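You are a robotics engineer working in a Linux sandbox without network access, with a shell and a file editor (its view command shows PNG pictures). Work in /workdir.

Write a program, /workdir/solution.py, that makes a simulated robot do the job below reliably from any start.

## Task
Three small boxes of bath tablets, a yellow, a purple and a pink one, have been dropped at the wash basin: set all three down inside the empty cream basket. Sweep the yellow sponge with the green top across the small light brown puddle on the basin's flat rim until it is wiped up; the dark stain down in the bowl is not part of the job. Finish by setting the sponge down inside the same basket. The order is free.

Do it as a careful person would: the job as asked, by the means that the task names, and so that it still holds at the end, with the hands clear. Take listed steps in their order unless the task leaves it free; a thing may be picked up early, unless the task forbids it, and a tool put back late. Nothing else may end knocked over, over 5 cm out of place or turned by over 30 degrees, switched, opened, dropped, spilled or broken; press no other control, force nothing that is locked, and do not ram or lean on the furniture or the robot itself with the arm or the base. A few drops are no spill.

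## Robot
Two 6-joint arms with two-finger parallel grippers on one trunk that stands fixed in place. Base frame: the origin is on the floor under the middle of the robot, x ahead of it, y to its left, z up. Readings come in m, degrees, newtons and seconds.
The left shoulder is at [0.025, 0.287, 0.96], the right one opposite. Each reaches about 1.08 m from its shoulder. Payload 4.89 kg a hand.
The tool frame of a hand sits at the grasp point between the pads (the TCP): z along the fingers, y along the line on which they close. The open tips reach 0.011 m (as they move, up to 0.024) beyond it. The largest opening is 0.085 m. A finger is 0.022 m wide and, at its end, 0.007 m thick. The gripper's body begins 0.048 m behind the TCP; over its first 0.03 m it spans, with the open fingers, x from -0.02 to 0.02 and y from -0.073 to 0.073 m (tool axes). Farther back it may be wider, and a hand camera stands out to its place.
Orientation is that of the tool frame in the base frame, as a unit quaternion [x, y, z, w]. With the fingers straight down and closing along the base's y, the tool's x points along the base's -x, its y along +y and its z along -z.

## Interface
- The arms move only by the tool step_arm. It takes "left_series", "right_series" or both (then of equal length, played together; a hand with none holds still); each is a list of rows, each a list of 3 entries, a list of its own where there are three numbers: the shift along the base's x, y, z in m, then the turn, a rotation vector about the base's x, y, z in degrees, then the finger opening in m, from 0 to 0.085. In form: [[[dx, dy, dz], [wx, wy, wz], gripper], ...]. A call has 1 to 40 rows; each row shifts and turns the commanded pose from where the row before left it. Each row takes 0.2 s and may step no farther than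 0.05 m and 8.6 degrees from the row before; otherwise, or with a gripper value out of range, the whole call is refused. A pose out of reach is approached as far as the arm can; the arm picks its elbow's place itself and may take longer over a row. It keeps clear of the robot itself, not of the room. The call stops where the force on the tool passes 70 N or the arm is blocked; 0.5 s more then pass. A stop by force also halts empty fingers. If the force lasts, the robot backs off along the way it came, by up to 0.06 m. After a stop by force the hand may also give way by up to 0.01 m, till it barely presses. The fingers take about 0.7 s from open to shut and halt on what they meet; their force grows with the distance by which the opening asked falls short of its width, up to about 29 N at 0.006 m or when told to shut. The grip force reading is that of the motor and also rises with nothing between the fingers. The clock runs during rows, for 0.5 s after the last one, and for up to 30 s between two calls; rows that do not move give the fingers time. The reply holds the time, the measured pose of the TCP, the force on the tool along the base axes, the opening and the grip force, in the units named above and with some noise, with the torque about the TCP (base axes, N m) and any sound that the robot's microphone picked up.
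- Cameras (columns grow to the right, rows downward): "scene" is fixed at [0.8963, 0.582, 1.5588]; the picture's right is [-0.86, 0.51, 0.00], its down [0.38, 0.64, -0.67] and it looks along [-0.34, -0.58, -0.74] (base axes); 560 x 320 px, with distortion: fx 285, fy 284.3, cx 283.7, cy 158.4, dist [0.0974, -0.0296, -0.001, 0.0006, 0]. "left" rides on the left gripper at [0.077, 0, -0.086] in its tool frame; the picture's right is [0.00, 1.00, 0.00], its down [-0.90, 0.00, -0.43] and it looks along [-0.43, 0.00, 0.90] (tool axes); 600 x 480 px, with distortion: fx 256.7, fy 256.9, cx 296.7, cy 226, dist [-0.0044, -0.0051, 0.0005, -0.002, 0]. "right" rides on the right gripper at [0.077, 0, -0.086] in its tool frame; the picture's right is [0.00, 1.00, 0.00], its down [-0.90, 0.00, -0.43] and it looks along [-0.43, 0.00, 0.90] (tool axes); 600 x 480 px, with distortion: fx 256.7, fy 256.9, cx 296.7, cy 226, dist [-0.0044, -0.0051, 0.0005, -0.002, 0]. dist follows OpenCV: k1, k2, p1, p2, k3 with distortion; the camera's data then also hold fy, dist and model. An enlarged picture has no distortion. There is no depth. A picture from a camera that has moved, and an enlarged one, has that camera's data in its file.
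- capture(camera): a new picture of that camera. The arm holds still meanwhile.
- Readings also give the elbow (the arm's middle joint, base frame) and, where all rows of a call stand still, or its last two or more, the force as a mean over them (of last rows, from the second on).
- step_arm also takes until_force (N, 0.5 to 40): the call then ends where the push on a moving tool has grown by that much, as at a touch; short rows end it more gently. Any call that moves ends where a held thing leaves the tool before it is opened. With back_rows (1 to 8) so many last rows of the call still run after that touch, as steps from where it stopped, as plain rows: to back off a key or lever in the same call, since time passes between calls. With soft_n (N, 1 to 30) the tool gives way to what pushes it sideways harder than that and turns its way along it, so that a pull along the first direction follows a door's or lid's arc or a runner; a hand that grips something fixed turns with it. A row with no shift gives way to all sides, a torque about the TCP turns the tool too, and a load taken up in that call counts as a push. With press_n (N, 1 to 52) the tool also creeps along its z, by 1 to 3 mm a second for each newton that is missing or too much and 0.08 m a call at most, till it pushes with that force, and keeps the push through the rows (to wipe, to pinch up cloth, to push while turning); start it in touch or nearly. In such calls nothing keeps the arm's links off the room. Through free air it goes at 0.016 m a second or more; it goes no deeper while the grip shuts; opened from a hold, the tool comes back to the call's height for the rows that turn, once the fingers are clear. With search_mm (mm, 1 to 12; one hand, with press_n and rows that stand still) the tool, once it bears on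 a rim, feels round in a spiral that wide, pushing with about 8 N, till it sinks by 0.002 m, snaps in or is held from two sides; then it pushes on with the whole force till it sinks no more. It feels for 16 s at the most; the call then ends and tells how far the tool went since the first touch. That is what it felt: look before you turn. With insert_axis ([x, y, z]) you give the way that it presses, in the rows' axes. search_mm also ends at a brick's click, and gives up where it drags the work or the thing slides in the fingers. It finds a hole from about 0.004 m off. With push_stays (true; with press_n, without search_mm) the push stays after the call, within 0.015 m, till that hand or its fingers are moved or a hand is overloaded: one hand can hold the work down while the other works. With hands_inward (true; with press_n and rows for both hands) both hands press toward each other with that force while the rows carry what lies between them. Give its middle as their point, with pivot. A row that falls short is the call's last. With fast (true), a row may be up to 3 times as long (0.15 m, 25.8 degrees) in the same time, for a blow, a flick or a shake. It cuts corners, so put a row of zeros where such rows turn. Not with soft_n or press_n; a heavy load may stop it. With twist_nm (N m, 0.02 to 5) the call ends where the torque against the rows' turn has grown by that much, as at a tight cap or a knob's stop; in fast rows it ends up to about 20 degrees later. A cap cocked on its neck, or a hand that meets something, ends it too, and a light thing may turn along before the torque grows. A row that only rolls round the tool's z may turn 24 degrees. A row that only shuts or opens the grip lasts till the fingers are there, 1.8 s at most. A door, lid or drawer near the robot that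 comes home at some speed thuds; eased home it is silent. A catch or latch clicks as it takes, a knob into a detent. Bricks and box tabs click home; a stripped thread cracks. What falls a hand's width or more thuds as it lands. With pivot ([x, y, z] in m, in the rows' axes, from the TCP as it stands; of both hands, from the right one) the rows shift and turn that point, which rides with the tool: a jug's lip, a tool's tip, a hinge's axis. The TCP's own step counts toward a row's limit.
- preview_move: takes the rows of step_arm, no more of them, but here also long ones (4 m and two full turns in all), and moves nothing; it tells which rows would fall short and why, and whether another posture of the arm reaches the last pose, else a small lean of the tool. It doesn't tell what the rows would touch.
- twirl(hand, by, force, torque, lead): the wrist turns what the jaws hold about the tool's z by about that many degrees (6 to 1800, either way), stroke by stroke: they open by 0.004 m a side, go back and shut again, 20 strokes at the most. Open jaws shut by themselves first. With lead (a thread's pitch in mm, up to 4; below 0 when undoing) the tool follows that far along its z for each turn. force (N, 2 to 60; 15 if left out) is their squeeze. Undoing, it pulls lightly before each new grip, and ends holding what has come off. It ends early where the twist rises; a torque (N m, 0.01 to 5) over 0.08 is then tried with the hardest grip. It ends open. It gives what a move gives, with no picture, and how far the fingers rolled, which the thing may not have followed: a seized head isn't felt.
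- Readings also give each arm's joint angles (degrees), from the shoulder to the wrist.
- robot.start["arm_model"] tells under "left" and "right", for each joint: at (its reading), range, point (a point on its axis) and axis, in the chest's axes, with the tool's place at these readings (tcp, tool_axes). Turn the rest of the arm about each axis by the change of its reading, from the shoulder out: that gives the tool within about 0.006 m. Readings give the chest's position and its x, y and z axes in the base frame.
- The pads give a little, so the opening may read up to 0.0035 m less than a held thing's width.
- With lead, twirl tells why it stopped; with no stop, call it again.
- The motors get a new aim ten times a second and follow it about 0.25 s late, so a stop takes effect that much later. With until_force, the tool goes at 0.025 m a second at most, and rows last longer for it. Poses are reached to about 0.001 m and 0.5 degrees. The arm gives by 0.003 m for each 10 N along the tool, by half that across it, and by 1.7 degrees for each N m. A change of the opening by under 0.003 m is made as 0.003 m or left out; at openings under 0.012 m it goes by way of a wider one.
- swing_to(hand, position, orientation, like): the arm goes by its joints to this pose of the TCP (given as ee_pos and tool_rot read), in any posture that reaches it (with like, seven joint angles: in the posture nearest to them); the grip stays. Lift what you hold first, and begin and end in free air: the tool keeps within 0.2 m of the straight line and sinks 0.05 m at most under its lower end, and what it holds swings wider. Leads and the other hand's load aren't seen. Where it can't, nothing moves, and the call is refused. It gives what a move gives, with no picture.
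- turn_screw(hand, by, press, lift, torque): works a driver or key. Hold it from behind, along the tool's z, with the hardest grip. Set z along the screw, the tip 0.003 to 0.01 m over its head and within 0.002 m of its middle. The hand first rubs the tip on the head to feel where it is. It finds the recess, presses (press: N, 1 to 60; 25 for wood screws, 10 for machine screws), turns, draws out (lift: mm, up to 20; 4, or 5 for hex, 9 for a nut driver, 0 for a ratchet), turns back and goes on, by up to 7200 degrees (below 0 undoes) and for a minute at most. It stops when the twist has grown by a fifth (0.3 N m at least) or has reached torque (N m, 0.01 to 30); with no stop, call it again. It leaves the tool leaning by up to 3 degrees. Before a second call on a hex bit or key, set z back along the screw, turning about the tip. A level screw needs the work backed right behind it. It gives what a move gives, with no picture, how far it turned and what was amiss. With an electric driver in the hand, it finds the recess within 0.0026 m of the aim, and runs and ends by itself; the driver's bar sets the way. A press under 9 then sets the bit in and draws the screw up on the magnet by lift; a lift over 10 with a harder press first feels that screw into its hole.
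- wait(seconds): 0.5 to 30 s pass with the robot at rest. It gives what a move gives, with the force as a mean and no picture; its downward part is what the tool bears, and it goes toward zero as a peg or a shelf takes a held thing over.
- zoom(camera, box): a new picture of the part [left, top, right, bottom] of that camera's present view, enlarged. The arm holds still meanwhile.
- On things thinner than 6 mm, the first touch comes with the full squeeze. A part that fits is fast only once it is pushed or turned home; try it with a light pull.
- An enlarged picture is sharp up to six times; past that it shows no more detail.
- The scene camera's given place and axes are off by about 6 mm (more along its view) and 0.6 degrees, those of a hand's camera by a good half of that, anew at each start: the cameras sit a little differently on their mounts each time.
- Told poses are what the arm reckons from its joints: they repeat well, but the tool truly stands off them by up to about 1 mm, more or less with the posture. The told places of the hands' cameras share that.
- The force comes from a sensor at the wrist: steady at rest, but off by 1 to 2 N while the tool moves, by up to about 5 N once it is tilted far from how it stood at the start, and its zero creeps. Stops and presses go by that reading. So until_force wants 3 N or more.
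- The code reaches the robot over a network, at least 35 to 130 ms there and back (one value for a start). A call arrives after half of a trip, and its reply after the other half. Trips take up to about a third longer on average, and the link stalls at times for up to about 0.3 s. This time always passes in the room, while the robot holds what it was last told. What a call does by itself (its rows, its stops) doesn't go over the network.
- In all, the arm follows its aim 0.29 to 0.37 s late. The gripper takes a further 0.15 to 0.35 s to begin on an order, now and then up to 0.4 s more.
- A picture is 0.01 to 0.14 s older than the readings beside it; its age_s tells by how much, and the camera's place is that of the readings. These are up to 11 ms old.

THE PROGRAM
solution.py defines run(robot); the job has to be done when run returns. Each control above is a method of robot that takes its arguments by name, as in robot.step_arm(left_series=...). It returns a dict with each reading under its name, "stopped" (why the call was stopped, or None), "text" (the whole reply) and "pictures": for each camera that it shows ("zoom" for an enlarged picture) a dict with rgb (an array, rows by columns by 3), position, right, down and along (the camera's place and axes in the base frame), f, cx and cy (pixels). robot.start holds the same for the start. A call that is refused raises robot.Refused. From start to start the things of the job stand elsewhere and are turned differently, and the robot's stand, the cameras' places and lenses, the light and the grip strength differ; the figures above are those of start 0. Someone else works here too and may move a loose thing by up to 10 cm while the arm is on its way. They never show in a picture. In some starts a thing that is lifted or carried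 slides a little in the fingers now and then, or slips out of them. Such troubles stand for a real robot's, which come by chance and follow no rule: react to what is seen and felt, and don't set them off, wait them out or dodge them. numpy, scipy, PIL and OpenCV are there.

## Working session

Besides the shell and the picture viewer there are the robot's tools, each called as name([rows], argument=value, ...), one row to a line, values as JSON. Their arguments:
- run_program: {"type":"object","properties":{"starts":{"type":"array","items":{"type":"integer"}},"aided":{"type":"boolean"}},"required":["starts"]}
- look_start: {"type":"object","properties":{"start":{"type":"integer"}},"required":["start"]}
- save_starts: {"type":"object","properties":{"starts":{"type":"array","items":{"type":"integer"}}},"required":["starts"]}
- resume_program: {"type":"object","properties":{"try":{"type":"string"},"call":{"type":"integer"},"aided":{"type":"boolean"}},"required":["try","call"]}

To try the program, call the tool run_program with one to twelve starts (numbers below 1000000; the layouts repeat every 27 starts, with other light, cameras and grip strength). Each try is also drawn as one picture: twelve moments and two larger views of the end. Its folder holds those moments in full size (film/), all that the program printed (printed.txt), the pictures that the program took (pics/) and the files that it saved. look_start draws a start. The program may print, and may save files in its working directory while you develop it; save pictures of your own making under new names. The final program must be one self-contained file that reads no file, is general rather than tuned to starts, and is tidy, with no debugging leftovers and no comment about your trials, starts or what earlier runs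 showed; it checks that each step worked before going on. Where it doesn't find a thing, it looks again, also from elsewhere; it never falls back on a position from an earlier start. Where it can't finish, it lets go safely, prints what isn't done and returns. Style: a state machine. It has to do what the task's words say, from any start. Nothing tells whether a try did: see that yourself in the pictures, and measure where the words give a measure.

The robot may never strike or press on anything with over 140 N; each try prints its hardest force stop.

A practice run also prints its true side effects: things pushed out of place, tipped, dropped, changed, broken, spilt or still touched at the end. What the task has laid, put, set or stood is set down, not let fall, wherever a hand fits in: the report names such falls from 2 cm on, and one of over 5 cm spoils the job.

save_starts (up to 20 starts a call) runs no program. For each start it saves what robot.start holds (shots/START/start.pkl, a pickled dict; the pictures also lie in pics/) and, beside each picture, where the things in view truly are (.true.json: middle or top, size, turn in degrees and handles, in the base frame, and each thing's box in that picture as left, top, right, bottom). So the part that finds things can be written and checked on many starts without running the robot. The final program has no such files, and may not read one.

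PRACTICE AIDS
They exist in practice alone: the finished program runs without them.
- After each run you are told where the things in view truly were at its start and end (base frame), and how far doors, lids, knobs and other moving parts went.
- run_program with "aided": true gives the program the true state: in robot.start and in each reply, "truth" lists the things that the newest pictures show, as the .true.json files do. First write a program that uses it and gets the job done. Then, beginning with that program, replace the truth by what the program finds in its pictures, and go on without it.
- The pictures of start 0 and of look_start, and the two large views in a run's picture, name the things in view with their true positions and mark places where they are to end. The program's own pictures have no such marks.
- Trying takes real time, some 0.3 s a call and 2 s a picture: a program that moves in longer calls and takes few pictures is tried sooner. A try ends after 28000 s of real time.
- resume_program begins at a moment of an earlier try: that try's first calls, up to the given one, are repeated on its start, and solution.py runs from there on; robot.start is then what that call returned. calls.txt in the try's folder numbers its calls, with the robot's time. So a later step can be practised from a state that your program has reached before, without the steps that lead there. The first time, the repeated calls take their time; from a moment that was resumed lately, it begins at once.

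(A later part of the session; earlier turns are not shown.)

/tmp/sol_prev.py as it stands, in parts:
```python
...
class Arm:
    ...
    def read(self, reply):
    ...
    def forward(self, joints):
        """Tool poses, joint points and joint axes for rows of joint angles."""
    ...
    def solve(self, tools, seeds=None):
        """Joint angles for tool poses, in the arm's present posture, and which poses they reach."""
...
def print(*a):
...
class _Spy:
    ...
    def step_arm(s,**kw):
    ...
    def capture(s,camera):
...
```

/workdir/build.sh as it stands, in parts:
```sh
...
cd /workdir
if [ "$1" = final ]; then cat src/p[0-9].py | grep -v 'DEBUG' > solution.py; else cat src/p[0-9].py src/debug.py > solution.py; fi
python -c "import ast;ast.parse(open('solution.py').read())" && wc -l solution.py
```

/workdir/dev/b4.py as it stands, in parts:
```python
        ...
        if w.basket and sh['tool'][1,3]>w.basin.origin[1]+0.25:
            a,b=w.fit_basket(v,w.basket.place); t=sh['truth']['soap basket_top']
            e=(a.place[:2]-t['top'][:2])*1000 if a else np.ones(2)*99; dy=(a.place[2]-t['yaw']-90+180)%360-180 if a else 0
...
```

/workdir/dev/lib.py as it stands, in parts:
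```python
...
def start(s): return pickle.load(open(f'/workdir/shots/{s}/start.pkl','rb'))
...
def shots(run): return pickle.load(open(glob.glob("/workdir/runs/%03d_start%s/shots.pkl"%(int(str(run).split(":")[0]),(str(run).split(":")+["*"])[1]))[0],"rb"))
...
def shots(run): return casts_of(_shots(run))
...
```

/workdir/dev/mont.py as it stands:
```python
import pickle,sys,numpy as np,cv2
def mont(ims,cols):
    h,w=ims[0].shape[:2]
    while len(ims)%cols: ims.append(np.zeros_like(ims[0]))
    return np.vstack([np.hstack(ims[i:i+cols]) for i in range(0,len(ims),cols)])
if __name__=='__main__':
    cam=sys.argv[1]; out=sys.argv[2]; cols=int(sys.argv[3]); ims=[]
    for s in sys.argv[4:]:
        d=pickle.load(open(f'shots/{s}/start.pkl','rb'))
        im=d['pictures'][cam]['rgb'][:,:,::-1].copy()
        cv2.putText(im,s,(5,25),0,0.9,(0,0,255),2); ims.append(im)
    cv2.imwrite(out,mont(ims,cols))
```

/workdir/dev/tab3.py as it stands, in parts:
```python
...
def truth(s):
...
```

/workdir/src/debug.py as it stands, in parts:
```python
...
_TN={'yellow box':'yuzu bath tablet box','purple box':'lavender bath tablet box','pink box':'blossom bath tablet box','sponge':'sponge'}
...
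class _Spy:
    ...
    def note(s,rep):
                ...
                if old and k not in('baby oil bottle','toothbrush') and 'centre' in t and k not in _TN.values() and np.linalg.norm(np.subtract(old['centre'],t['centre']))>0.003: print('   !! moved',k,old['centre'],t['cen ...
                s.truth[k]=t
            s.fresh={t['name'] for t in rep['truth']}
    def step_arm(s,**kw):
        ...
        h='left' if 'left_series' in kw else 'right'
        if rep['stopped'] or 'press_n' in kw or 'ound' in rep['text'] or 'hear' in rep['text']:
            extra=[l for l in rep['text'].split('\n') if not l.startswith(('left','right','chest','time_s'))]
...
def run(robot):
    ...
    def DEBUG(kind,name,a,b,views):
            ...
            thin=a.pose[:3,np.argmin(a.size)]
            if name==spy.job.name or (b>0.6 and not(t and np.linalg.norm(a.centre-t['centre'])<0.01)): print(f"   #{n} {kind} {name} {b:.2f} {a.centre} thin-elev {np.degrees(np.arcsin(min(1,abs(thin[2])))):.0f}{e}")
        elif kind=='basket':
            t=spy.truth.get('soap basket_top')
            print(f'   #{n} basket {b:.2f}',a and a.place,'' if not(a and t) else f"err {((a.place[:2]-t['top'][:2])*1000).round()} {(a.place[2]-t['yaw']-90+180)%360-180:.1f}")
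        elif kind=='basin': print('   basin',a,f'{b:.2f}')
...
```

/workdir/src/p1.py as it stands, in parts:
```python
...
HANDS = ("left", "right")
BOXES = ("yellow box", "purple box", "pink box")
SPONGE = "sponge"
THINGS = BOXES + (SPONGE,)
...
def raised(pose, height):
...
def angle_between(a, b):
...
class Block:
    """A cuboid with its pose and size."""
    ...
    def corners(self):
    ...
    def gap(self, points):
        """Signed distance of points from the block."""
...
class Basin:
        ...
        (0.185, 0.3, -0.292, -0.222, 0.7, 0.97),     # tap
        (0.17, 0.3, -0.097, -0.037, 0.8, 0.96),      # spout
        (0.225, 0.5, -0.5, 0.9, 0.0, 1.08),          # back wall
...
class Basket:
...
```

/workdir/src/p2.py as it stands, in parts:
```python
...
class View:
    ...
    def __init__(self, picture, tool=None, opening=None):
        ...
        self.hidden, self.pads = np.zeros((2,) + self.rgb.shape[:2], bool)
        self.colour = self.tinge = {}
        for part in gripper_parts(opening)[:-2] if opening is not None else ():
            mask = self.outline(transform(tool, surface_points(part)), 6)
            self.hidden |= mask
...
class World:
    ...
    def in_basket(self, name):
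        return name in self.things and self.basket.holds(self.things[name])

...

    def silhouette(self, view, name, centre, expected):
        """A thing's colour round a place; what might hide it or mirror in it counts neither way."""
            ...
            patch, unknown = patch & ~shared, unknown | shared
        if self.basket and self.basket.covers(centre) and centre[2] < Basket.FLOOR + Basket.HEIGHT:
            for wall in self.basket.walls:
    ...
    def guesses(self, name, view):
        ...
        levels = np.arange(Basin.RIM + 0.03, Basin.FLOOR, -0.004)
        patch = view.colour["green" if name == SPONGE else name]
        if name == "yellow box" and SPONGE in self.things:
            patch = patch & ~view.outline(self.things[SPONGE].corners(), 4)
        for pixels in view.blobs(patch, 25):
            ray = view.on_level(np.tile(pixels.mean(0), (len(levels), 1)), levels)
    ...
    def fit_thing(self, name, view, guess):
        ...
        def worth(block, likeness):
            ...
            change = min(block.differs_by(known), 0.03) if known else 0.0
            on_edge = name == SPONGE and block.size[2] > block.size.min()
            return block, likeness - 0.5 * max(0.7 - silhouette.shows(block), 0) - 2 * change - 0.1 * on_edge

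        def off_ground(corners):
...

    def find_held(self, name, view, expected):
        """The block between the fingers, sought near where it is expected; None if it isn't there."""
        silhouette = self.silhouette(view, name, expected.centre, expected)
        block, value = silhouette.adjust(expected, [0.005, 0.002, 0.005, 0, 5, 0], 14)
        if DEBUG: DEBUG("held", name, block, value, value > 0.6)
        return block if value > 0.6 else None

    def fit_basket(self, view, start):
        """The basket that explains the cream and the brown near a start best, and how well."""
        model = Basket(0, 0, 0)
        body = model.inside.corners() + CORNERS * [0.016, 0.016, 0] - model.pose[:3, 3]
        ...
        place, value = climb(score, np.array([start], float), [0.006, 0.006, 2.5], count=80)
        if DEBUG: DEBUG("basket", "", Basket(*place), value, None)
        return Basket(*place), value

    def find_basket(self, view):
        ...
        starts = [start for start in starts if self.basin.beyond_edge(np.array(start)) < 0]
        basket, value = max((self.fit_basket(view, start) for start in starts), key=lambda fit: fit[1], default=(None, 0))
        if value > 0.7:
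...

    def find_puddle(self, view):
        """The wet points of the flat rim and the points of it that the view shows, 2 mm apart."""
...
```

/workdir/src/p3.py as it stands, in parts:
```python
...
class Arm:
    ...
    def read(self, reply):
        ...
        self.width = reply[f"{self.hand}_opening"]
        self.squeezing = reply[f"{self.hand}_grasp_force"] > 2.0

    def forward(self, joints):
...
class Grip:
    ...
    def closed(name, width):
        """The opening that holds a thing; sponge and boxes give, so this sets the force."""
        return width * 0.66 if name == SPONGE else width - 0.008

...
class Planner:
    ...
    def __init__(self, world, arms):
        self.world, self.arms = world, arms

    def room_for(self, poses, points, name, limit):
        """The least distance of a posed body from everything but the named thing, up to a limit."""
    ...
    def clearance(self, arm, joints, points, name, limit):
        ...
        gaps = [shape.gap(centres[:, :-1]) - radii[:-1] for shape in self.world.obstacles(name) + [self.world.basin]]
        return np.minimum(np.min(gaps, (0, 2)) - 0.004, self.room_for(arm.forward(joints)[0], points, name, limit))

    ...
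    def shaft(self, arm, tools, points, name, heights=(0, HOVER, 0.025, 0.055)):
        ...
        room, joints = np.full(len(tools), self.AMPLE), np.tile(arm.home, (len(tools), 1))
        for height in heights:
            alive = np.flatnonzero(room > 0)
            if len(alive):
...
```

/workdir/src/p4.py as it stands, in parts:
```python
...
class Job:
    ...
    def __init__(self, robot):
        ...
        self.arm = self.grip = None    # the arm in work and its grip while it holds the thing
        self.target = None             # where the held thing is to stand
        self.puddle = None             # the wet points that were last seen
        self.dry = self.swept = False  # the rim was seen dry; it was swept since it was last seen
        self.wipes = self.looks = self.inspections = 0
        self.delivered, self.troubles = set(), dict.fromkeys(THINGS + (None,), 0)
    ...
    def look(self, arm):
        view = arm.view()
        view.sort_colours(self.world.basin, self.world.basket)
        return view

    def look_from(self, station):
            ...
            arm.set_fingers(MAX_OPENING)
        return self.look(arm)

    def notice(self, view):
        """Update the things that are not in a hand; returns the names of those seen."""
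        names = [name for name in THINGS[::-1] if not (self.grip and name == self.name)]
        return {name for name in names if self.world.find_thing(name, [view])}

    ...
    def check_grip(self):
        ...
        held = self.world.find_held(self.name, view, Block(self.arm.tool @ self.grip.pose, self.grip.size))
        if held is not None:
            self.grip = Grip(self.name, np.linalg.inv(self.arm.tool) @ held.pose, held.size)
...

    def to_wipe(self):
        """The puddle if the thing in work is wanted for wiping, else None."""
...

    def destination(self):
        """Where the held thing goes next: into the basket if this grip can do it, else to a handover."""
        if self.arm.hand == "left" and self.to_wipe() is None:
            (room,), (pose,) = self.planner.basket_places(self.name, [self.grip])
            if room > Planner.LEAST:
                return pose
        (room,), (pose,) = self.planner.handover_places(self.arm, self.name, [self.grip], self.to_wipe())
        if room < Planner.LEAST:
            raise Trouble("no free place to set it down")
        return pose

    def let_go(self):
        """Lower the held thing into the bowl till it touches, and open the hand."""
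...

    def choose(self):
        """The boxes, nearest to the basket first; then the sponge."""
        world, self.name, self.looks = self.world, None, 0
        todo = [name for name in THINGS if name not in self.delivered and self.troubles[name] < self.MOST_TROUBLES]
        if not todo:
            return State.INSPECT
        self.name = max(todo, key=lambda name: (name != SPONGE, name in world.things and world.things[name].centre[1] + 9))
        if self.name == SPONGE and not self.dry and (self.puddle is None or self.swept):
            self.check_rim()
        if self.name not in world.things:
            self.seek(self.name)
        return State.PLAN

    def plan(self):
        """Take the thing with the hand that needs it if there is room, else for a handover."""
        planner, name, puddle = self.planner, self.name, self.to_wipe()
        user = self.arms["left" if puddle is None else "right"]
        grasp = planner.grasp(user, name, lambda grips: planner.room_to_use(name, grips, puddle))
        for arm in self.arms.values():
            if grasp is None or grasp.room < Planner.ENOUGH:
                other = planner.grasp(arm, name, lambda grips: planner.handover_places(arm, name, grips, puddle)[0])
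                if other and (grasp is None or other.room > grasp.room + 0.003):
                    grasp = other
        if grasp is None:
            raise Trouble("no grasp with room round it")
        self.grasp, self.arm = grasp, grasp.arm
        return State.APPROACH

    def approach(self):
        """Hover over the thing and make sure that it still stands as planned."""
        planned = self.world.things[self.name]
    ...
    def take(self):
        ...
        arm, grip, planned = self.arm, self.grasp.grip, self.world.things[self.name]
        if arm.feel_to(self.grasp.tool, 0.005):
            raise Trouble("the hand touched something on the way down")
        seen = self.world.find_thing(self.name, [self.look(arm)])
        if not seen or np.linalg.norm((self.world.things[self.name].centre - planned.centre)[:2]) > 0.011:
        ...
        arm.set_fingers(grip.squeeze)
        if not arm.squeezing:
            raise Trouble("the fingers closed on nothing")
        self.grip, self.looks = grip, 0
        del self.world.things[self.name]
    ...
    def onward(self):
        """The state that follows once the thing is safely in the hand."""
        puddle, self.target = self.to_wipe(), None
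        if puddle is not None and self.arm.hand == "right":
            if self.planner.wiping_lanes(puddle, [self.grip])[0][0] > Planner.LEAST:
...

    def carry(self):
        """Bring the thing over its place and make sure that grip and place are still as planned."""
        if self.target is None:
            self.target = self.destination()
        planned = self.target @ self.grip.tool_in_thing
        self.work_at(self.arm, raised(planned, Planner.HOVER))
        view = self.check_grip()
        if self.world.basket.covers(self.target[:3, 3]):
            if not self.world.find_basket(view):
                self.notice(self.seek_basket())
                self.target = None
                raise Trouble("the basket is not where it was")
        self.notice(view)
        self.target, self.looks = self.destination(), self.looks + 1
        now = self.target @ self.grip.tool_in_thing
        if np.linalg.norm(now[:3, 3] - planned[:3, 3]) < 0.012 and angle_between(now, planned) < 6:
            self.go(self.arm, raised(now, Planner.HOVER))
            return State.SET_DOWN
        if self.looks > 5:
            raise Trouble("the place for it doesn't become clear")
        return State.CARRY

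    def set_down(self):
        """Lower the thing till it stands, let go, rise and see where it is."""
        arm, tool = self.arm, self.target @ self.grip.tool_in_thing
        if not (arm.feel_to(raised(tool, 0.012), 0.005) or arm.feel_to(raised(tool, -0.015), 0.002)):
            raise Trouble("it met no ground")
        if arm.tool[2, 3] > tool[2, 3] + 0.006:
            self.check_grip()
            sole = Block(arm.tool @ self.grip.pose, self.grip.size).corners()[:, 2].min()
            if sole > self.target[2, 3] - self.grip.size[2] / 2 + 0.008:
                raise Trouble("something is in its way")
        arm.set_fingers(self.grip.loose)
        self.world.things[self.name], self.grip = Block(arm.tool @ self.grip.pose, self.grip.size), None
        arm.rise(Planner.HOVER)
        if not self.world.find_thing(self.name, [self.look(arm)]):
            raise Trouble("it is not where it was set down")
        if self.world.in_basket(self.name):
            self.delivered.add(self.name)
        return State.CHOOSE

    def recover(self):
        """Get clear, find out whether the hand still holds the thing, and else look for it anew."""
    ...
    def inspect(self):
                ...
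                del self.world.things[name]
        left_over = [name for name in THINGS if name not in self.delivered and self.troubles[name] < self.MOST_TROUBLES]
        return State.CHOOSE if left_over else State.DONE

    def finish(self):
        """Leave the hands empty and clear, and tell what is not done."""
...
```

View /workdir/dev/m1.png

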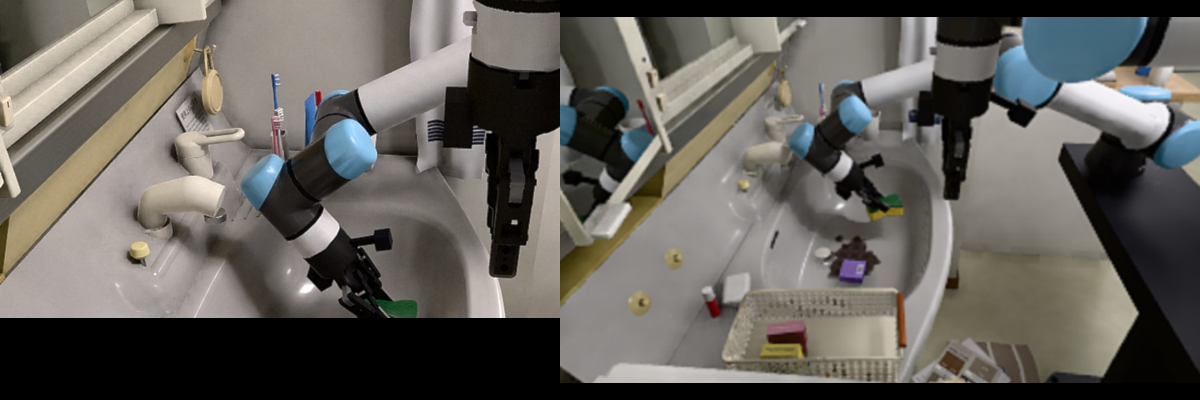

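```bash
cd /workdir && python - <<'EOF'
exec(open('/workdir/dev/lib.py').read())
for run,st in (('12:9',9),('12:4',4),('12:1',1)):
  S=shots(run)
  class R: start=start(st)
  a=Arm(R,'right')
  for i,sh in enumerate(S):
    if sh['hand']=='right' and sh['state']=='SET_DOWN':
        j,ok=a.solve(sh['tool'][None]); t,p,ax=a.forward(j)
        print(run,i,sh['grip'] is not None,sh['tool'][:3,3],'z',sh['tool'][:3,2],'w1',p[0,3],'w2',p[0,4],'w3',sh['tool'][:3,3]-0.242*sh['tool'][:3,2])
EOF
cat runs/013_start9/pics/194_zoom.json; ls runs/012_start9/pics | grep -c .; sed -n 186,200p runs/012_start9/log.txt | cut -c1-150
```

```text
12:9 59 True [ 0.718 -0.22   0.714] z [-0.608 -0.    -0.794] w1 [ 0.796 -0.353  0.967] w2 [ 0.786 -0.227  0.967] w3 [ 0.865 -0.22   0.906]
12:9 62 True [ 0.718 -0.22   0.715] z [-0.61  -0.002 -0.793] w1 [ 0.797 -0.353  0.968] w2 [ 0.786 -0.226  0.968] w3 [ 0.865 -0.22   0.907]
12:9 65 True [ 0.717 -0.223  0.715] z [-0.62   0.007 -0.785] w1 [ 0.798 -0.357  0.967] w2 [ 0.789 -0.23   0.967] w3 [ 0.867 -0.224  0.905]
12:9 69 True [ 0.722 -0.212  0.71 ] z [-0.615 -0.217 -0.758] w1 [ 0.815 -0.296  0.958] w2 [ 0.795 -0.171  0.958] w3 [ 0.871 -0.159  0.893]
12:9 72 True [ 0.721 -0.213  0.696] z [-0.621 -0.216 -0.753] w1 [ 0.816 -0.297  0.943] w2 [ 0.797 -0.172  0.943] w3 [ 0.872 -0.16   0.878]
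12:9 75 False [ 0.722 -0.213  0.763] z [-0.612 -0.222 -0.759] w1 [ 0.814 -0.296  1.011] w2 [ 0.794 -0.171  1.011] w3 [ 0.87  -0.159  0.946]
12:4 85 False [ 0.724 -0.221  0.764] z [-0.579 -0.004 -0.815] w1 [ 0.793 -0.354  1.019] w2 [ 0.783 -0.227  1.019] w3 [ 0.864 -0.22   0.961]
12:1 39 False [0.74  0.045 0.76 ] z [-0.378  0.661 -0.648] w1 [ 0.766 -0.259  0.951] w2 [ 0.739 -0.135  0.95 ] w3 [ 0.831 -0.115  0.917]
{"position": [0.6239, 0.6604, 1.4151], "right": [-0.9955, -0.0947, 0.0], "down": [-0.0557, 0.5857, -0.8086], "along": [0.0766, -0.805, -0.5884], "f": 695.2, "cx": 385.1, "cy": 274.5, "age_s": 0.049}174
[425s cpu 33] SET_DOWN sponge [ 0.711 -0.215  0.659] uv [-0.11  -0.464] lean 41 w 0.0429
   .. right t 429.1 [0.7212, -0.2127, 0.6956] F [-2.1, -0.3, -0.2] w 0.0429 g 4.4 the right wrist leant on something, up to 25 N / hardest press of ba
   #72 held sponge 0.96 [ 0.711 -0.215  0.674] thin-elev 89 err [1 2 0] g 4.4 w 0.0429 adj [-0. -0.  0.] 0
set_down, sponge: something is in its way
[429s cpu 33] RECOVER sponge 
   #73 held sponge 0.96 [ 0.711 -0.214  0.752] thin-elev 89 err [1 2 0] g 4.9 w 0.0429 adj [-0. -0.  0.] 0
[432s cpu 33] CARRY sponge 
   #74 held sponge 0.96 [ 0.711 -0.215  0.744] thin-elev 90 err [ 0  2 -1] g 4.8 w 0.0429 adj [-0.  0.  0.] 0
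[435s cpu 35] SET_DOWN sponge [ 0.711 -0.215  0.659] uv [-0.11  -0.464] lean 41 w 0.0429
   .. right t 441.6 [0.722, -0.2124, 0.6786] F [-2.7, -0.5, 2.6] w 0.0432 g 6.2 hardest press of base, trunk or arm so far: 86 N / stops so far: 5 / s
   #75 thing sponge 0.89 [ 0.716 -0.215  0.659] thin-elev 90 err [3 1 0]
[447s cpu 35] CHOOSE sponge 
   #76 thing sponge 0.89 [ 0.716 -0.215  0.659] thin-elev 90 err [3 1 0]
   #76 puddle rim [] 19053
[454s cpu 35] PLAN sponge 
```

```bash
cd /workdir && awk '$2>44 && $2<58' runs/012_start9/calls.txt; cat > solution.py <<'EOF'
def run(robot):
    print({k:v for k,v in robot.start.items() if k in('left_opening','left_grasp_force','time_s','left_contact_force')})
    for i in range(3):
        r=robot.wait(seconds=0.5); print(r['left_opening'],r['left_grasp_force'])
    robot.capture(camera='left')
    for o in (0.05,0.047):
        r=robot.step_arm(left_series=[[[0,0,0],[0,0,0],o]]*5); print(o,r['left_opening'],r['left_grasp_force'])
EOF
```

```text
21 44.6 s step_arm
22 44.7 s capture
23 49.3 s step_arm
24 49.4 s capture
25 52.3 s step_arm
26 54.6 s step_arm
27 57.1 s step_arm
```

resume_program(try="012_start9", call=25)

```text
start 9: the program ran to its end; ended at 60 s after 6 calls; force stops 0; side effects: yuzu is still touched; sponge was laid on the spill, not wiped over it; picture: runs/014_start9/film.png
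truly, at the start (base frame, m): yuzu bath tablet box middle [0.796, 0.008, 0.673], turned -97.0 degrees; soap basket top [0.775, 0.255, 0.793], turned -84.0 degrees; lavender bath tablet box middle [0.689, -0.13, 0.673], turned 170.0 degrees; blossom bath tablet box middle [0.789, -0.173, 0.673], turned -40.0 degrees; sponge middle [0.75, -0.47, 0.806]; hand towel middle [0.623, -0.571, 1.028], its own corners [[0.677, -0.541, 0.791], [0.555, -0.566, 0.771], [0.555, -0.575, 0.836], [0.686, -0.583, 0.842]], 5% lying open; toothbrush middle [0.851, -0.476, 0.885], turned 10.0 degrees; soap basket middle [0.771, 0.254, 0.833], turned -84.0 degrees; rinsing cup middle [0.795, -0.555, 0.833], turned -90.0 degrees; white toothbrush stand middle [0.85, -0.472, 0.812], turned -80.0 degrees; toothbrush middle [0.911, -0.405, 0.875], turned -90.0 degrees; toothpaste tube middle [0.875, -0.518, 0.867], turned -100.0 degrees; toothbrush middle [0.913, -0.435, 0.875], turned -30.0 degrees
truly, at the end (base frame, m): yuzu bath tablet box middle [0.709, 0.035, 0.672]; soap basket top [0.775, 0.255, 0.793], turned -84.0 degrees; lavender bath tablet box middle [0.689, -0.13, 0.673], turned 170.0 degrees; blossom bath tablet box middle [0.789, -0.173, 0.673], turned -40.0 degrees; sponge middle [0.75, -0.47, 0.806], turned -90.0 degrees; pop-up plug middle [0.872, -0.121, 0.652], slid to 0.012 (shut 0.0, open 0.012); soap basket middle [0.771, 0.254, 0.833], turned -84.0 degrees; hand towel middle [0.623, -0.571, 1.028], its own corners [[0.677, -0.541, 0.791], [0.555, -0.566, 0.771], [0.555, -0.575, 0.836], [0.686, -0.583, 0.842]], 5% lying open; left vanity door middle [0.69, -0.091, 0.424], turned to 0.0 degrees (shut 0.0, open 100.0); soap bar middle [0.968, 0.15, 0.802],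 turned -70.0 degrees; lip balm stick middle [0.99, 0.2, 0.824], turned -90.0 degrees; drain knob middle [1.037, -0.1, 0.878], slid to -0.0 (shut 0.0, open 0.024); toothbrush middle [0.851, -0.476, 0.885], turned 10.0 degrees; rinsing cup middle [0.795, -0.555, 0.833], turned -90.0 degrees; white toothbrush stand middle [0.85, -0.472, 0.812], turned -80.0 degrees
truly, parts that move: mirror heater switch turns from -10 (shut) to 10 (open) degrees: -10 at the start, -10 to -10 on the way, -10 at the end; mirror light switch turns from -10 (shut) to 10 (open) degrees: -10 at the start, -10 to -10 on the way, -10 at the end; drain knob slides from 0 (shut) to 24 (open) mm: -0 at the start, -0 to -0 on the way, -0 at the end; pop-up plug slides from 0 (shut) to 12 (open) mm: 12 at the start, 12 to 12 on the way, 12 at the end; small vanity drawer slides from 0 (shut) to 336 (open) mm: 0 at the start, 0 to 0 on the way, 0 at the end; left vanity door turns from 0 (shut) to 100 (open) degrees: 0 at the start, 0 to 0 on the way, 0 at the end
{'time_s': 52.3, 'left_contact_force': [1.0, -1.1, 1.0], 'left_opening': 0.052, 'left_grasp_force': 0.3}
0.052 0.6
0.052 0.2
0.052 0.3
0.05 0.0497 2.9
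0.047 0.0473 6.9
```

```bash
cd /workdir && sed -n 1,24p runs/012_start9/log.txt | cut -c1-150; python - <<'EOF'
exec(open('/workdir/dev/lib.py').read())
fs=sorted(glob.glob('/workdir/runs/014_start9/pics/*left.png')); S=shots('12:9')
ims=[np.ascontiguousarray(S[i]['picture']['rgb'][:,:,::-1]) for i in (4,8)]+[cv2.imread(fs[-1])]
cv2.imwrite('/workdir/dev/m1.png',np.hstack([cv2.resize(np.clip(x[150:400,150:450]*1.6,0,255).astype(np.uint8),None,fx=1.4,fy=1.4) for x in ims]))
EOF
```

```text
[0s cpu 0] SURVEY  
   basin [ 0.772 -0.11 ] 2.53
   #0 basket 0.91 [0.777 0.255 5.97 ] err [ 2. -0.] -0.0
   basin [ 0.776 -0.115] 2.18
[10s cpu 1] CHOOSE  
[10s cpu 1] PLAN yellow box 
[10s cpu 3] APPROACH yellow box left room 10 lean 0 w 0.06 camup False
   #2 thing yellow box 0.94 [0.796 0.008 0.673] thin-elev 0 err [0 0 0] true tilt 0 dyaw 1
[15s cpu 4] GRASP yellow box 
   #3 thing yellow box 0.94 [0.796 0.008 0.673] thin-elev 0 err [0 0 0] true tilt 0 dyaw 1
   #4 held yellow box 0.96 [0.796 0.006 0.755] thin-elev 2 err [ 1  0 -1] g 7.7 w 0.0533 adj [1. 0. 2.] 2
[25s cpu 4] CARRY yellow box 
   #5 held yellow box 0.97 [0.711 0.035 0.756] thin-elev 1 err [ 1  0 -2] g 7.3 w 0.0533 adj [-0.  0.  1.] 1
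[31s cpu 6] SET_DOWN yellow box [0.711 0.035 0.673] uv [-0.088 -0.212] lean 1 w 0.0533
   .. left t 37.2 [0.7128, 0.0344, 0.6985] F [-0.1, -0.5, 2.0] w 0.0533 g 8.2 stopped in row 11 (left hand): TOUCH the row's line, as far along as the
   #6 thing yellow box 0.95 [0.711 0.035 0.67 ] thin-elev 0 err [ 1 -1 -3]
[42s cpu 6] CHOOSE yellow box 
[42s cpu 6] PLAN yellow box 
[42s cpu 6] APPROACH yellow box left room 10 lean 30 w 0.06 camup True
   #7 thing yellow box 0.96 [0.711 0.035 0.67 ] thin-elev 0 err [ 1 -1 -3]
[45s cpu 6] GRASP yellow box 
   #8 thing yellow box 0.91 [0.711 0.035 0.67 ] thin-elev 0 err [ 1 -1 -3]
grasp, yellow box: the fingers closed on nothing
[52s cpu 7] RECOVER yellow box 
```

View /workdir/dev/m1.png

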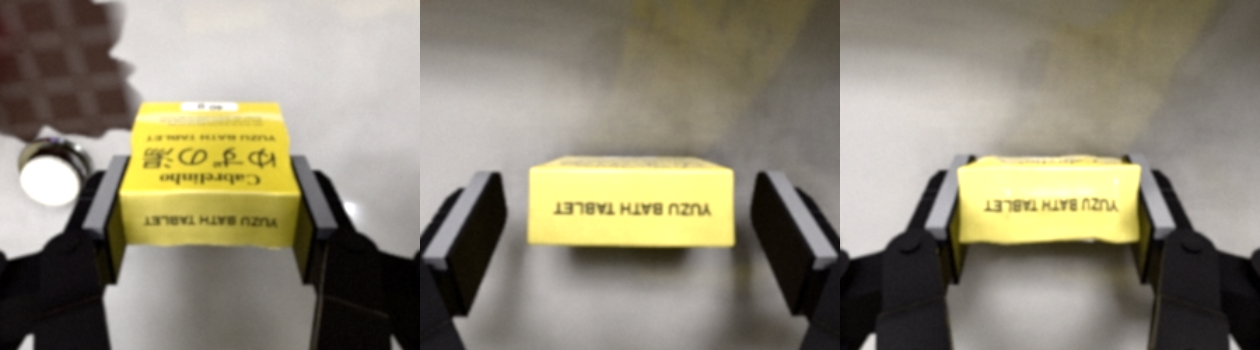

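```bash
cd /workdir && awk '$2>13 && $2<26' runs/012_start9/calls.txt; cat > solution.py <<'EOF'
def run(robot):
    def g(o,n=6):
        r=robot.step_arm(left_series=[[[0,0,0],[0,0,0],o]]*n); return r['left_opening'],r['left_grasp_force']
    for o in (0.059,0.058,0.057,0.056,0.055,0.057,0.054,0.057,0.055,0.053,0.057,0.055,0.052,0.057,0.055):
        a=g(o); r=robot.wait(seconds=8); print(o,a,r['left_opening'],r['left_grasp_force']); g(0.07)
EOF
```

```text
6 15.3 s step_arm
7 15.4 s capture
8 19.8 s step_arm
9 19.9 s capture
10 22.7 s step_arm
11 25.2 s step_arm
12 25.3 s capture
```

resume_program(try="012_start9", call=9)

```text
start 9: the program ran to its end; ended at 220 s after 45 calls; force stops 0; side effects: sponge was laid on the spill, not wiped over it; picture: runs/015_start9/film.png
truly, at the start (base frame, m): yuzu bath tablet box middle [0.796, 0.008, 0.673], turned -97.0 degrees; soap basket top [0.775, 0.255, 0.793], turned -84.0 degrees; lavender bath tablet box middle [0.689, -0.13, 0.673], turned 170.0 degrees; blossom bath tablet box middle [0.789, -0.173, 0.673], turned -40.0 degrees; sponge middle [0.75, -0.47, 0.806]; hand towel middle [0.623, -0.571, 1.028], its own corners [[0.677, -0.541, 0.791], [0.555, -0.566, 0.771], [0.555, -0.575, 0.836], [0.686, -0.583, 0.842]], 5% lying open; toothbrush middle [0.851, -0.476, 0.885], turned 10.0 degrees; soap basket middle [0.771, 0.254, 0.833], turned -84.0 degrees; rinsing cup middle [0.795, -0.555, 0.833], turned -90.0 degrees; white toothbrush stand middle [0.85, -0.472, 0.812], turned -80.0 degrees; toothbrush middle [0.911, -0.405, 0.875], turned -90.0 degrees; toothpaste tube middle [0.875, -0.518, 0.867], turned -100.0 degrees; toothbrush middle [0.913, -0.435, 0.875],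 turned -30.0 degrees
truly, at the end (base frame, m): yuzu bath tablet box middle [0.795, 0.007, 0.673]; soap basket top [0.775, 0.255, 0.793], turned -84.0 degrees; lavender bath tablet box middle [0.689, -0.13, 0.673], turned 170.0 degrees; blossom bath tablet box middle [0.789, -0.173, 0.673], turned -40.0 degrees; sponge middle [0.75, -0.47, 0.806], turned -90.0 degrees; pop-up plug middle [0.872, -0.121, 0.652], slid to 0.012 (shut 0.0, open 0.012); soap bar middle [0.968, 0.15, 0.802], turned -70.0 degrees; hand towel middle [0.623, -0.571, 1.028], its own corners [[0.677, -0.541, 0.791], [0.555, -0.566, 0.771], [0.555, -0.575, 0.836], [0.686, -0.583, 0.842]], 5% lying open; soap basket middle [0.771, 0.254, 0.833], turned -84.0 degrees; lip balm stick middle [0.99, 0.2, 0.824], turned -90.0 degrees; left vanity door middle [0.69, -0.091, 0.424], turned to 0.0 degrees (shut 0.0, open 100.0); drain knob middle [1.037, -0.1, 0.878], slid to -0.0 (shut 0.0, open 0.024); toothbrush middle [0.851, -0.476, 0.885], turned 10.0 degrees; rinsing cup middle [0.795, -0.555, 0.833], turned -90.0 degrees; white toothbrush stand middle [0.85, -0.472, 0.812], turned -80.0 degrees
truly, parts that move: mirror heater switch turns from -10 (shut) to 10 (open) degrees: -10 at the start, -10 to -10 on the way, -10 at the end; mirror light switch turns from -10 (shut) to 10 (open) degrees: -10 at the start, -10 to -10 on the way, -10 at the end; drain knob slides from 0 (shut) to 24 (open) mm: -0 at the start, -0 to -0 on the way, -0 at the end; pop-up plug slides from 0 (shut) to 12 (open) mm: 12 at the start, 12 to 12 on the way, 12 at the end; small vanity drawer slides from 0 (shut) to 336 (open) mm: 0 at the start, 0 to 0 on the way, 0 at the end; left vanity door turns from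 0 (shut) to 100 (open) degrees: 0 at the start, 0 to 0 on the way, 0 at the end
0.059 (0.0595, 0.8) 0.0595 0.4
0.058 (0.0588, 1.7) 0.0588 2.0
0.057 (0.0577, 3.1) 0.0577 3.1
0.056 (0.0559, 6.1) 0.0559 6.2
0.055 (0.0564, 5.1) 0.0559 5.4
0.057 (0.058, 3.1) 0.058 2.8
0.054 (0.0556, 6.3) 0.0556 5.7
0.057 (0.058, 1.8) 0.058 2.2
0.055 (0.0564, 5.1) 0.0564 4.2
0.053 (0.0541, 7.2) 0.0541 7.6
0.057 (0.0577, 2.6) 0.0577 2.3
0.055 (0.0551, 0.0) 0.0551 0.0
0.052 (0.0525, 5.2) 0.0525 5.0
0.057 (0.0577, 0.9) 0.0577 1.1
0.055 (0.0549, 5.5) 0.0549 4.8
```

```bash
cd /workdir && python - <<'EOF'
def edit(f):
    global p; p=open(f).read()
def save(f): open(f,'w').write(p)
def sub(a,b,new):
    global p
    i=p.index(a); j=p.index(b,i); p=p[:i]+new+p[j:]
def rep(a,b):
    global p
    assert a in p,a; p=p.replace(a,b)
edit('src/p1.py')
rep("(0.17, 0.3, -0.097, -0.037, 0.8, 0.96),      # spout","(0.135, 0.3, -0.105, -0.035, 0.85, 0.96),    # spout\n        (0.2, 0.3, -0.105, -0.035, 0.7, 0.96),       # its foot")
save('src/p1.py')

edit('src/p2.py')
rep('''        patch = view.colour["green" if name == SPONGE else name]
        if name == "yellow box" and SPONGE in self.things:
            patch = patch & ~view.outline(self.things[SPONGE].corners(), 4)
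        for pixels in view.blobs(patch, 25):''','''        for pixels in view.blobs(view.colour[name] & ~self.others_yellow(name, view), 25):''')
sub("    def silhouette(self","        if self.basket and self.basket.covers(centre)",'''    def others_yellow(self, name, view):
        """Sponge and yellow box share a colour: the pixels of it that are not the named thing's."""
        other = self.things.get({SPONGE: "yellow box", "yellow box": SPONGE}.get(name))
        theirs = view.outline(other.corners(), 4) if other else np.zeros_like(view.hidden)
        if name == "yellow box":
            theirs |= grown(view.colour["green"], 8)
        return theirs & view.colour["yellow box"]

    def silhouette(self, view, name, centre, expected):
        """A thing's colour round a place; what might hide it or mirror in it counts neither way."""
        patch, unknown = view.colour[name] & ~self.others_yellow(name, view), view.hidden | view.tinge[name]
        for other in set(THINGS) - {name}:
            unknown |= grown(view.colour[other], 2) & ~patch
''')
rep('''            on_edge = name == SPONGE and block.size[2] > block.size.min()
            return block, likeness - 0.5 * max(0.7 - silhouette.shows(block), 0) - 2 * change - 0.1 * on_edge
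''','''            odd = 0.0
            if name == SPONGE:
                no_green = (view.colour["green"] & view.outline(block.corners())).sum() < 20
                odd = 0.1 * (block.size[2] > block.size.min()) + (0.1 if "yellow box" in self.things else 1) * no_green
            return block, likeness - 0.5 * max(0.7 - silhouette.shows(block), 0) - 2 * change - odd
''')
sub("    def find_held(","    def fit_basket(",'''    def find_held(self, name, view, expected):
        """The block between the fingers, sought near where it is expected; None if it isn't there."""
        silhouette = self.silhouette(view, name, expected.centre, expected)
        block, value = silhouette.adjust(expected, [0.005, 0.002, 0.005, 0, 5, 0], 14)
        if value < 0.75:
            block, value = silhouette.adjust(expected, [0.01, 0.002, 0.01, 0, 18, 0], 18)
        if DEBUG: DEBUG("held", name, block, value, value > 0.55)
        return block if value > 0.55 and block.gap(view.tcp) < 0.025 else None

''')
rep("        self.colour = self.tinge = {}\n","        self.colour = self.tinge = {}\n        self.tcp = None if tool is None else tool[:3, 3]\n")
rep('''        """The basket that explains the cream and the brown near a start best, and how well."""''','''        """The basket near a start that explains the cream and the brown best; how well it and the start do."""''')
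rep('''        if DEBUG: DEBUG("basket", "", Basket(*place), value, None)
        return Basket(*place), value
''','''        if DEBUG: DEBUG("basket", "", Basket(*place), value, score(np.array([start], float))[0])
        return Basket(*place), value, score(np.array([start], float))[0]
''')
sub("        basket, value = max((self.fit_basket","    def find_puddle",'''        basket, value, _ = max((self.fit_basket(view, start) for start in starts), key=lambda fit: fit[1],
                               default=(None, 0, 0))
        if value < 0.7:
            return False
        for name in filter(self.in_basket, THINGS):  # what lies in the basket has moved with it
            shift = basket.pose @ np.linalg.inv(self.basket.pose)
            if basket.inside.differs_by(self.basket.inside) > 0.008:
                self.things[name] = Block(shift @ self.things[name].pose, self.things[name].size)
        self.basket = basket
        return True

    def basket_stays(self, view):
        """Whether a close view shows the basket where it was last found."""
        basket, value, unmoved = self.fit_basket(view, self.basket.place)
        return unmoved > 0.7 and (unmoved > value - 0.03 or basket.inside.differs_by(self.basket.inside) < 0.012)

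''')
rep("return name in self.things and self.basket.holds(self.things[name])","return name in self.things and self.basket is not None and self.basket.holds(self.things[name])")
save('src/p2.py')

edit('src/p3.py')
rep('''        self.squeezing = reply[f"{self.hand}_grasp_force"] > 2.0\n''','')
rep("width * 0.66 if name == SPONGE else width - 0.008","width * 0.66 if name == SPONGE else width - (0.006 if width > 0.04 else 0.008)")
rep('''        self.world, self.arms = world, arms
''','''        self.world, self.arms = world, arms
        self.barred = []  # tool poses on the way to which an arm was stopped
''')
rep('''        return np.minimum(np.min(gaps, (0, 2)) - 0.004, self.room_for(arm.forward(joints)[0], points, name, limit))''',
'''        links = np.min(gaps, (0, 2)) - 0.004
        links = np.minimum(links, 0.002 + 0.4 * links)  # the links' shapes are rough, so they get a wider berth
        return np.minimum(links, self.room_for(arm.forward(joints)[0], points, name, limit))''')
rep('''        for height in heights:
            alive''','''        for barred in self.barred:
            room[(np.abs(tools - barred)[:, :3] < [0.15, 0.15, 0.15, 0.012]).all((1, 2))] = -1
        for height in heights:
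            alive''')
rep("        return max(0,1)","") if 0 else None
save('src/p3.py')

edit('src/p4.py')
rep('''        self.target = None             # where the held thing is to stand
''','''        self.target = self.room = None  # where the held thing is to stand, and the clearance there
        self.casts = dict.fromkeys(HANDS, (0, None))  # each camera's tint, from its widest view of the basin
''')
rep("self.wipes = self.looks = self.inspections = 0","self.wipes = self.looks = 0\n        self.basket_checked = False")
rep('''        view.sort_colours(self.world.basin, self.world.basket)
''','''        self.casts[arm.hand] = max(self.casts[arm.hand], view.measure_cast(self.world.basin), key=lambda cast: cast[0])
        view.sort_colours(self.casts[arm.hand][1])
''')
rep('''        return self.look(arm)

    def notice''','''        view = self.look(arm)
        if self.grip and arm is self.arm:
            view.hide(Block(arm.tool @ self.grip.pose, self.grip.size))
        return view

    def notice''')
p=p.replace("find_thing(name, [view])","find_thing(name, view)").replace("[self.look(arm)])","self.look(arm))")
sub("        if held is not None:","    def to_wipe",'''        if held is None:
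            self.grip = None
            raise Trouble("it is not in the hand")
        self.grip = Grip(self.name, np.linalg.inv(self.arm.tool) @ held.pose, held.size)
        view.hide(held)
        return view

''')
sub("    def destination(","    def let_go",'''    def destination(self):
        """Where the held thing goes next and the room there: the basket if this grip will do, else the bowl."""
        if self.arm.hand == "left" and self.to_wipe() is None:
            (room,), (pose,) = self.planner.basket_places(self.name, [self.grip])
            if room > Planner.LEAST:
                return pose, room
        (room,), (pose,) = self.planner.handover_places(self.arm, self.name, [self.grip], self.to_wipe())
        if room < Planner.LEAST:
            raise Trouble("no free place to set it down")
        return pose, room

''')
sub("    def choose(self):","    def approach(",'''    def choose(self):
        """The boxes first, and of those one that can go straight into the basket; then the sponge."""
        world, self.name, self.looks = self.world, None, 0
        todo = self.left_to_do()
        if not todo:
            return State.INSPECT
        boxes = sorted(set(todo) & set(BOXES) & set(world.things), key=lambda name: -world.things[name].centre[1])
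        direct = (name for name in boxes if (grasp := self.direct_grasp(name, None)) and grasp.room >= Planner.ENOUGH)
        self.name = next(direct, (boxes + todo)[0])
        if self.name == SPONGE and not self.dry and (self.puddle is None or self.swept):
            self.check_rim()
        if self.name not in world.things:
            self.seek(self.name)
        return State.PLAN

    def plan(self):
        """Take the thing with the hand that needs it if there is room, else for a handover."""
        planner, name, puddle = self.planner, self.name, self.to_wipe()
        grasp = self.direct_grasp(name, puddle)
        for arm in self.arms.values():
            if grasp is None or grasp.room < Planner.ENOUGH:
                other = planner.grasp(arm, name, lambda grips: planner.handover_places(arm, name, grips, puddle)[0])
                if other and (grasp is None or other.room > grasp.room + 0.003):
                    grasp = other
        if grasp is None:
            raise Trouble("no grasp with room round it")
        self.grasp, self.arm = grasp, grasp.arm
        return State.APPROACH

''')
rep('''    def destination(self):''','''    def left_to_do(self):
        return [name for name in THINGS if name not in self.delivered and self.troubles[name] < self.MOST_TROUBLES]

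    def direct_grasp(self, name, puddle):
        """The best grasp by the hand that wipes the puddle or, if none is given, that fills the basket."""
        arm = self.arms["left" if puddle is None else "right"]
        return self.planner.grasp(arm, name, lambda grips: self.planner.room_to_use(name, grips, puddle))

    def destination(self):''')
sub('''        left_over = [name for name in THINGS if name not in self.delivered and''',"    def finish",'''        return State.CHOOSE if self.left_to_do() else State.DONE

''')
rep('''        if arm.feel_to(self.grasp.tool, 0.005):
''','''        if arm.feel_to(self.grasp.tool, 0.005):
            self.planner.barred.append(self.grasp.tool)
''')
rep('''        if not arm.squeezing:
            raise Trouble("the fingers closed on nothing")
''','')
rep("        puddle, self.target = self.to_wipe(), None\n","        puddle, self.target, self.basket_checked = self.to_wipe(), None, False\n")
sub("    def carry(self):","    def recover(",'''    def carry(self):
        """Bring the thing over its place and make sure that grip and place are still as planned."""
        arm, world = self.arm, self.world
        self.looks += 1
        if self.looks > 6:
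            raise Trouble("the place for it doesn't become clear")
        if self.target is None:
            self.target, self.room = self.destination()
        self.work_at(arm, raised(self.target @ self.grip.tool_in_thing, Planner.HOVER))
        view = self.check_grip()
        if world.basket.covers(self.target[:3, 3]) and not (self.basket_checked or world.basket_stays(view)):
            self.notice(self.seek_basket())
            self.target, self.basket_checked = None, True
            return State.CARRY
        self.notice(view)
        room = self.planner.room_to_put(arm, self.name, [self.grip], self.target[None])[0, 0]
        if room < max(min(self.room - 0.002, 0.005), Planner.LEAST):
            self.target, self.room = self.destination()
        hover = raised(self.target @ self.grip.tool_in_thing, Planner.HOVER)
        if np.linalg.norm(hover[:3, 3] - arm.tool[:3, 3]) > 0.02 or angle_between(hover, arm.tool) > 10:
            return State.CARRY
        self.go(arm, hover)
        return State.SET_DOWN

    def set_down(self):
        """Lower the thing till it stands, let go, rise and see where it is."""
        arm, tool = self.arm, self.target @ self.grip.tool_in_thing
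        if not (arm.feel_to(raised(tool, 0.012), 0.005) or arm.feel_to(raised(tool, -0.015), 0.002)):
            raise Trouble("it met no ground")
        if arm.tool[2, 3] > tool[2, 3] + 0.006:
            self.check_grip()
            sole = Block(arm.tool @ self.grip.pose, self.grip.size).corners()[:, 2].min()
            if sole > self.target[2, 3] - self.grip.size[2] / 2 + 0.01:
                self.planner.barred.append(tool)
                raise Trouble("something is in its way")
        arm.set_fingers(self.grip.loose)
        self.world.things[self.name], self.grip = Block(arm.tool @ self.grip.pose, self.grip.size), None
        arm.rise(Planner.HOVER)
        self.notice(self.look(arm))
        if self.world.in_basket(self.name):
            self.delivered.add(self.name)
        return State.CHOOSE

''')
save('src/p4.py')

edit('src/debug.py')
rep('''                s.truth[k]=t
''','''                j=s.job; held=j and j.name and k==_TN[j.name] and s.state not in('APPROACH','CHOOSE','SURVEY','INSPECT')
                if old and k in _TN.values() and not held and np.linalg.norm(np.subtract(old['centre'],t['centre']))>0.008: print('   !! moved',k,old['centre'],t['centre'],t.get('yaw'))
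                if old and 'top' in t and np.linalg.norm(np.subtract(old['top'],t['top']))>0.003: print('   !! moved',k,old['top'],t['top'],t.get('yaw'))
                s.truth[k]=t
''')
rep('''        if rep['stopped'] or 'press_n' in kw or 'ound' in rep['text'] or 'hear' in rep['text']:''','''        touch=rep['stopped'] and 'as much as was asked' in rep['text'] and s.state in('SET_DOWN','WIPE') and 'leant' not in rep['text']
        if touch: print(f"   .. touch at {rep[h+'_ee_pos']} g {rep[h+'_grasp_force']}"+(f" dz {(rep[h+'_ee_pos'][2]-(s.job.target@s.job.grip.tool_in_thing)[2,3])*1000:.0f}" if s.state=='SET_DOWN' else ''))
        elif rep['stopped'] or 'ound' in rep['text'] or 'hear' in rep['text'] or 'leant' in rep['text']:''')
rep("if name==spy.job.name or (b>0.6 and not(t and np.linalg.norm(a.centre-t['centre'])<0.01)):","if name==spy.job.name or (views and t and np.linalg.norm(a.centre-t['centre'])>0.012):")
rep("{kind} {name} {b:.2f} {a.centre}","{kind} {name} {b:.2f}{'' if views else ' NO'} {a.centre}")
rep("print(f'   #{n} basket {b:.2f}'","print(f'   #{n} basket {b:.2f}/{views:.2f}'")
save('src/debug.py')
EOF
sed -i 's/a,b=w.fit_basket(v,w.basket.place)/a,b,_=w.fit_basket(v,w.basket.place)/' dev/b4.py
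./build.sh dev; cat dev/a3.py | head -40
```

```text
1455 solution.py
exec(open('/workdir/dev/lib.py').read())
NAMES={'yellow box':'yuzu','purple box':'lavender','pink box':'blossom'}
class Fake:
    def __init__(s,st): s.start=st
def setup(s):
    st=start(s); T=truth(s); off=T['sponge']['centre'][1]+0.37
    w=World(Basin([0.775,-0.018+off])); w.basket=Basket(0.775,0.355+off,6)
    for n,k in NAMES.items():
        t=T[k+' bath tablet box']; w.things[n]=Block(make_pose(t['centre'],turn('z',t['yaw'])),t['size'])
    w.things[SPONGE]=Block(make_pose(T['sponge']['centre']),[0.06,0.09,0.032])
    w.stain=grid(np.arange(0.71,0.85,0.01),np.arange(-0.1,0.06,0.01)+off,[0.643])
    arms={h:Arm(Fake(st),h) for h in HANDS}
    for h,p in (('left',(-0.2,0.27,1.1)),('right',(-0.255,-0.242,1.08))):
        a=arms[h]; a.tool=make_pose(w.basin.origin+p,turn('y',180-15*(h=='right'))); a.joints=a.solve(a.tool[None])[0][0]
    return w,arms,Planner(w,arms),off
if __name__=='__main__':
  for s in map(int,sys.argv[1:]):
    w,arms,P,off=setup(s); L,R=arms['left'],arms['right']
    puddle=grid([0.615,0.69],np.array([-0.40,-0.32])+off,[0.79])
    if s==0:
        for lean in Grip.LEANS:
            g=[x for x in Grip.options('pink box',SIZE['pink box']) if abs(x.lean-abs(lean))<.1][int(lean<0)]
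            print(lean,[P.room_to_put(L,'x',[g],np.array([w.basket.pose@make_pose([u,v,.03],turn('z',y)) for y in (90,-90)]))[0]*1000 for u,v in P.BOX_SLOTS])
        gs=Grip.options(SPONGE,SIZE[SPONGE]); print('sponge basket',P.room_to_use(SPONGE,gs,None)*1000,'wipe',P.room_to_use(SPONGE,gs,puddle)*1000)
    line=f'{s}'
    for n in BOXES:
        t=time.time(); g=P.grasp(L,n,lambda gs:P.room_to_use(n,gs,None))
        line+=f' | {n[:4]} '+(f'L {g.room*1000:.0f} lean {g.grip.lean:.0f}' if g else 'none')+f' {time.time()-t:.1f}s'
        if not g or g.room<P.ENOUGH:
            t=time.time(); g=P.grasp(R,n,lambda gs:P.handover_places(R,n,gs,None)[0])
            line+=' R '+(f'{g.room*1000:.0f} w{g.grip.width} lean {g.grip.lean:.0f}' if g else 'none')+f' {time.time()-t:.1f}s'
        if g:
            if g.arm is L: w.things[n]=Block(P.basket_places(n,[g.grip])[1][0],g.grip.size); line+=str(w.basket.inside.local(w.things[n].centre)[:2])
            else: del w.things[n]
    t=time.time(); g=P.grasp(R,SPONGE,lambda gs:P.room_to_use(SPONGE,gs,puddle))
    line+=' | sp '+(f'{g.room*1000:.0f} lean {g.grip.lean:.0f}' if g else 'none')+f' {time.time()-t:.1f}s'
    if g: t=time.time(); r,p=P.handover_places(R,SPONGE,[g.grip],None); line+=f' {r*1000} {None if p[0] is None else p[0][:2,3]-[0,off]} {time.time()-t:.1f}s'
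    print(line,flush=True)
```

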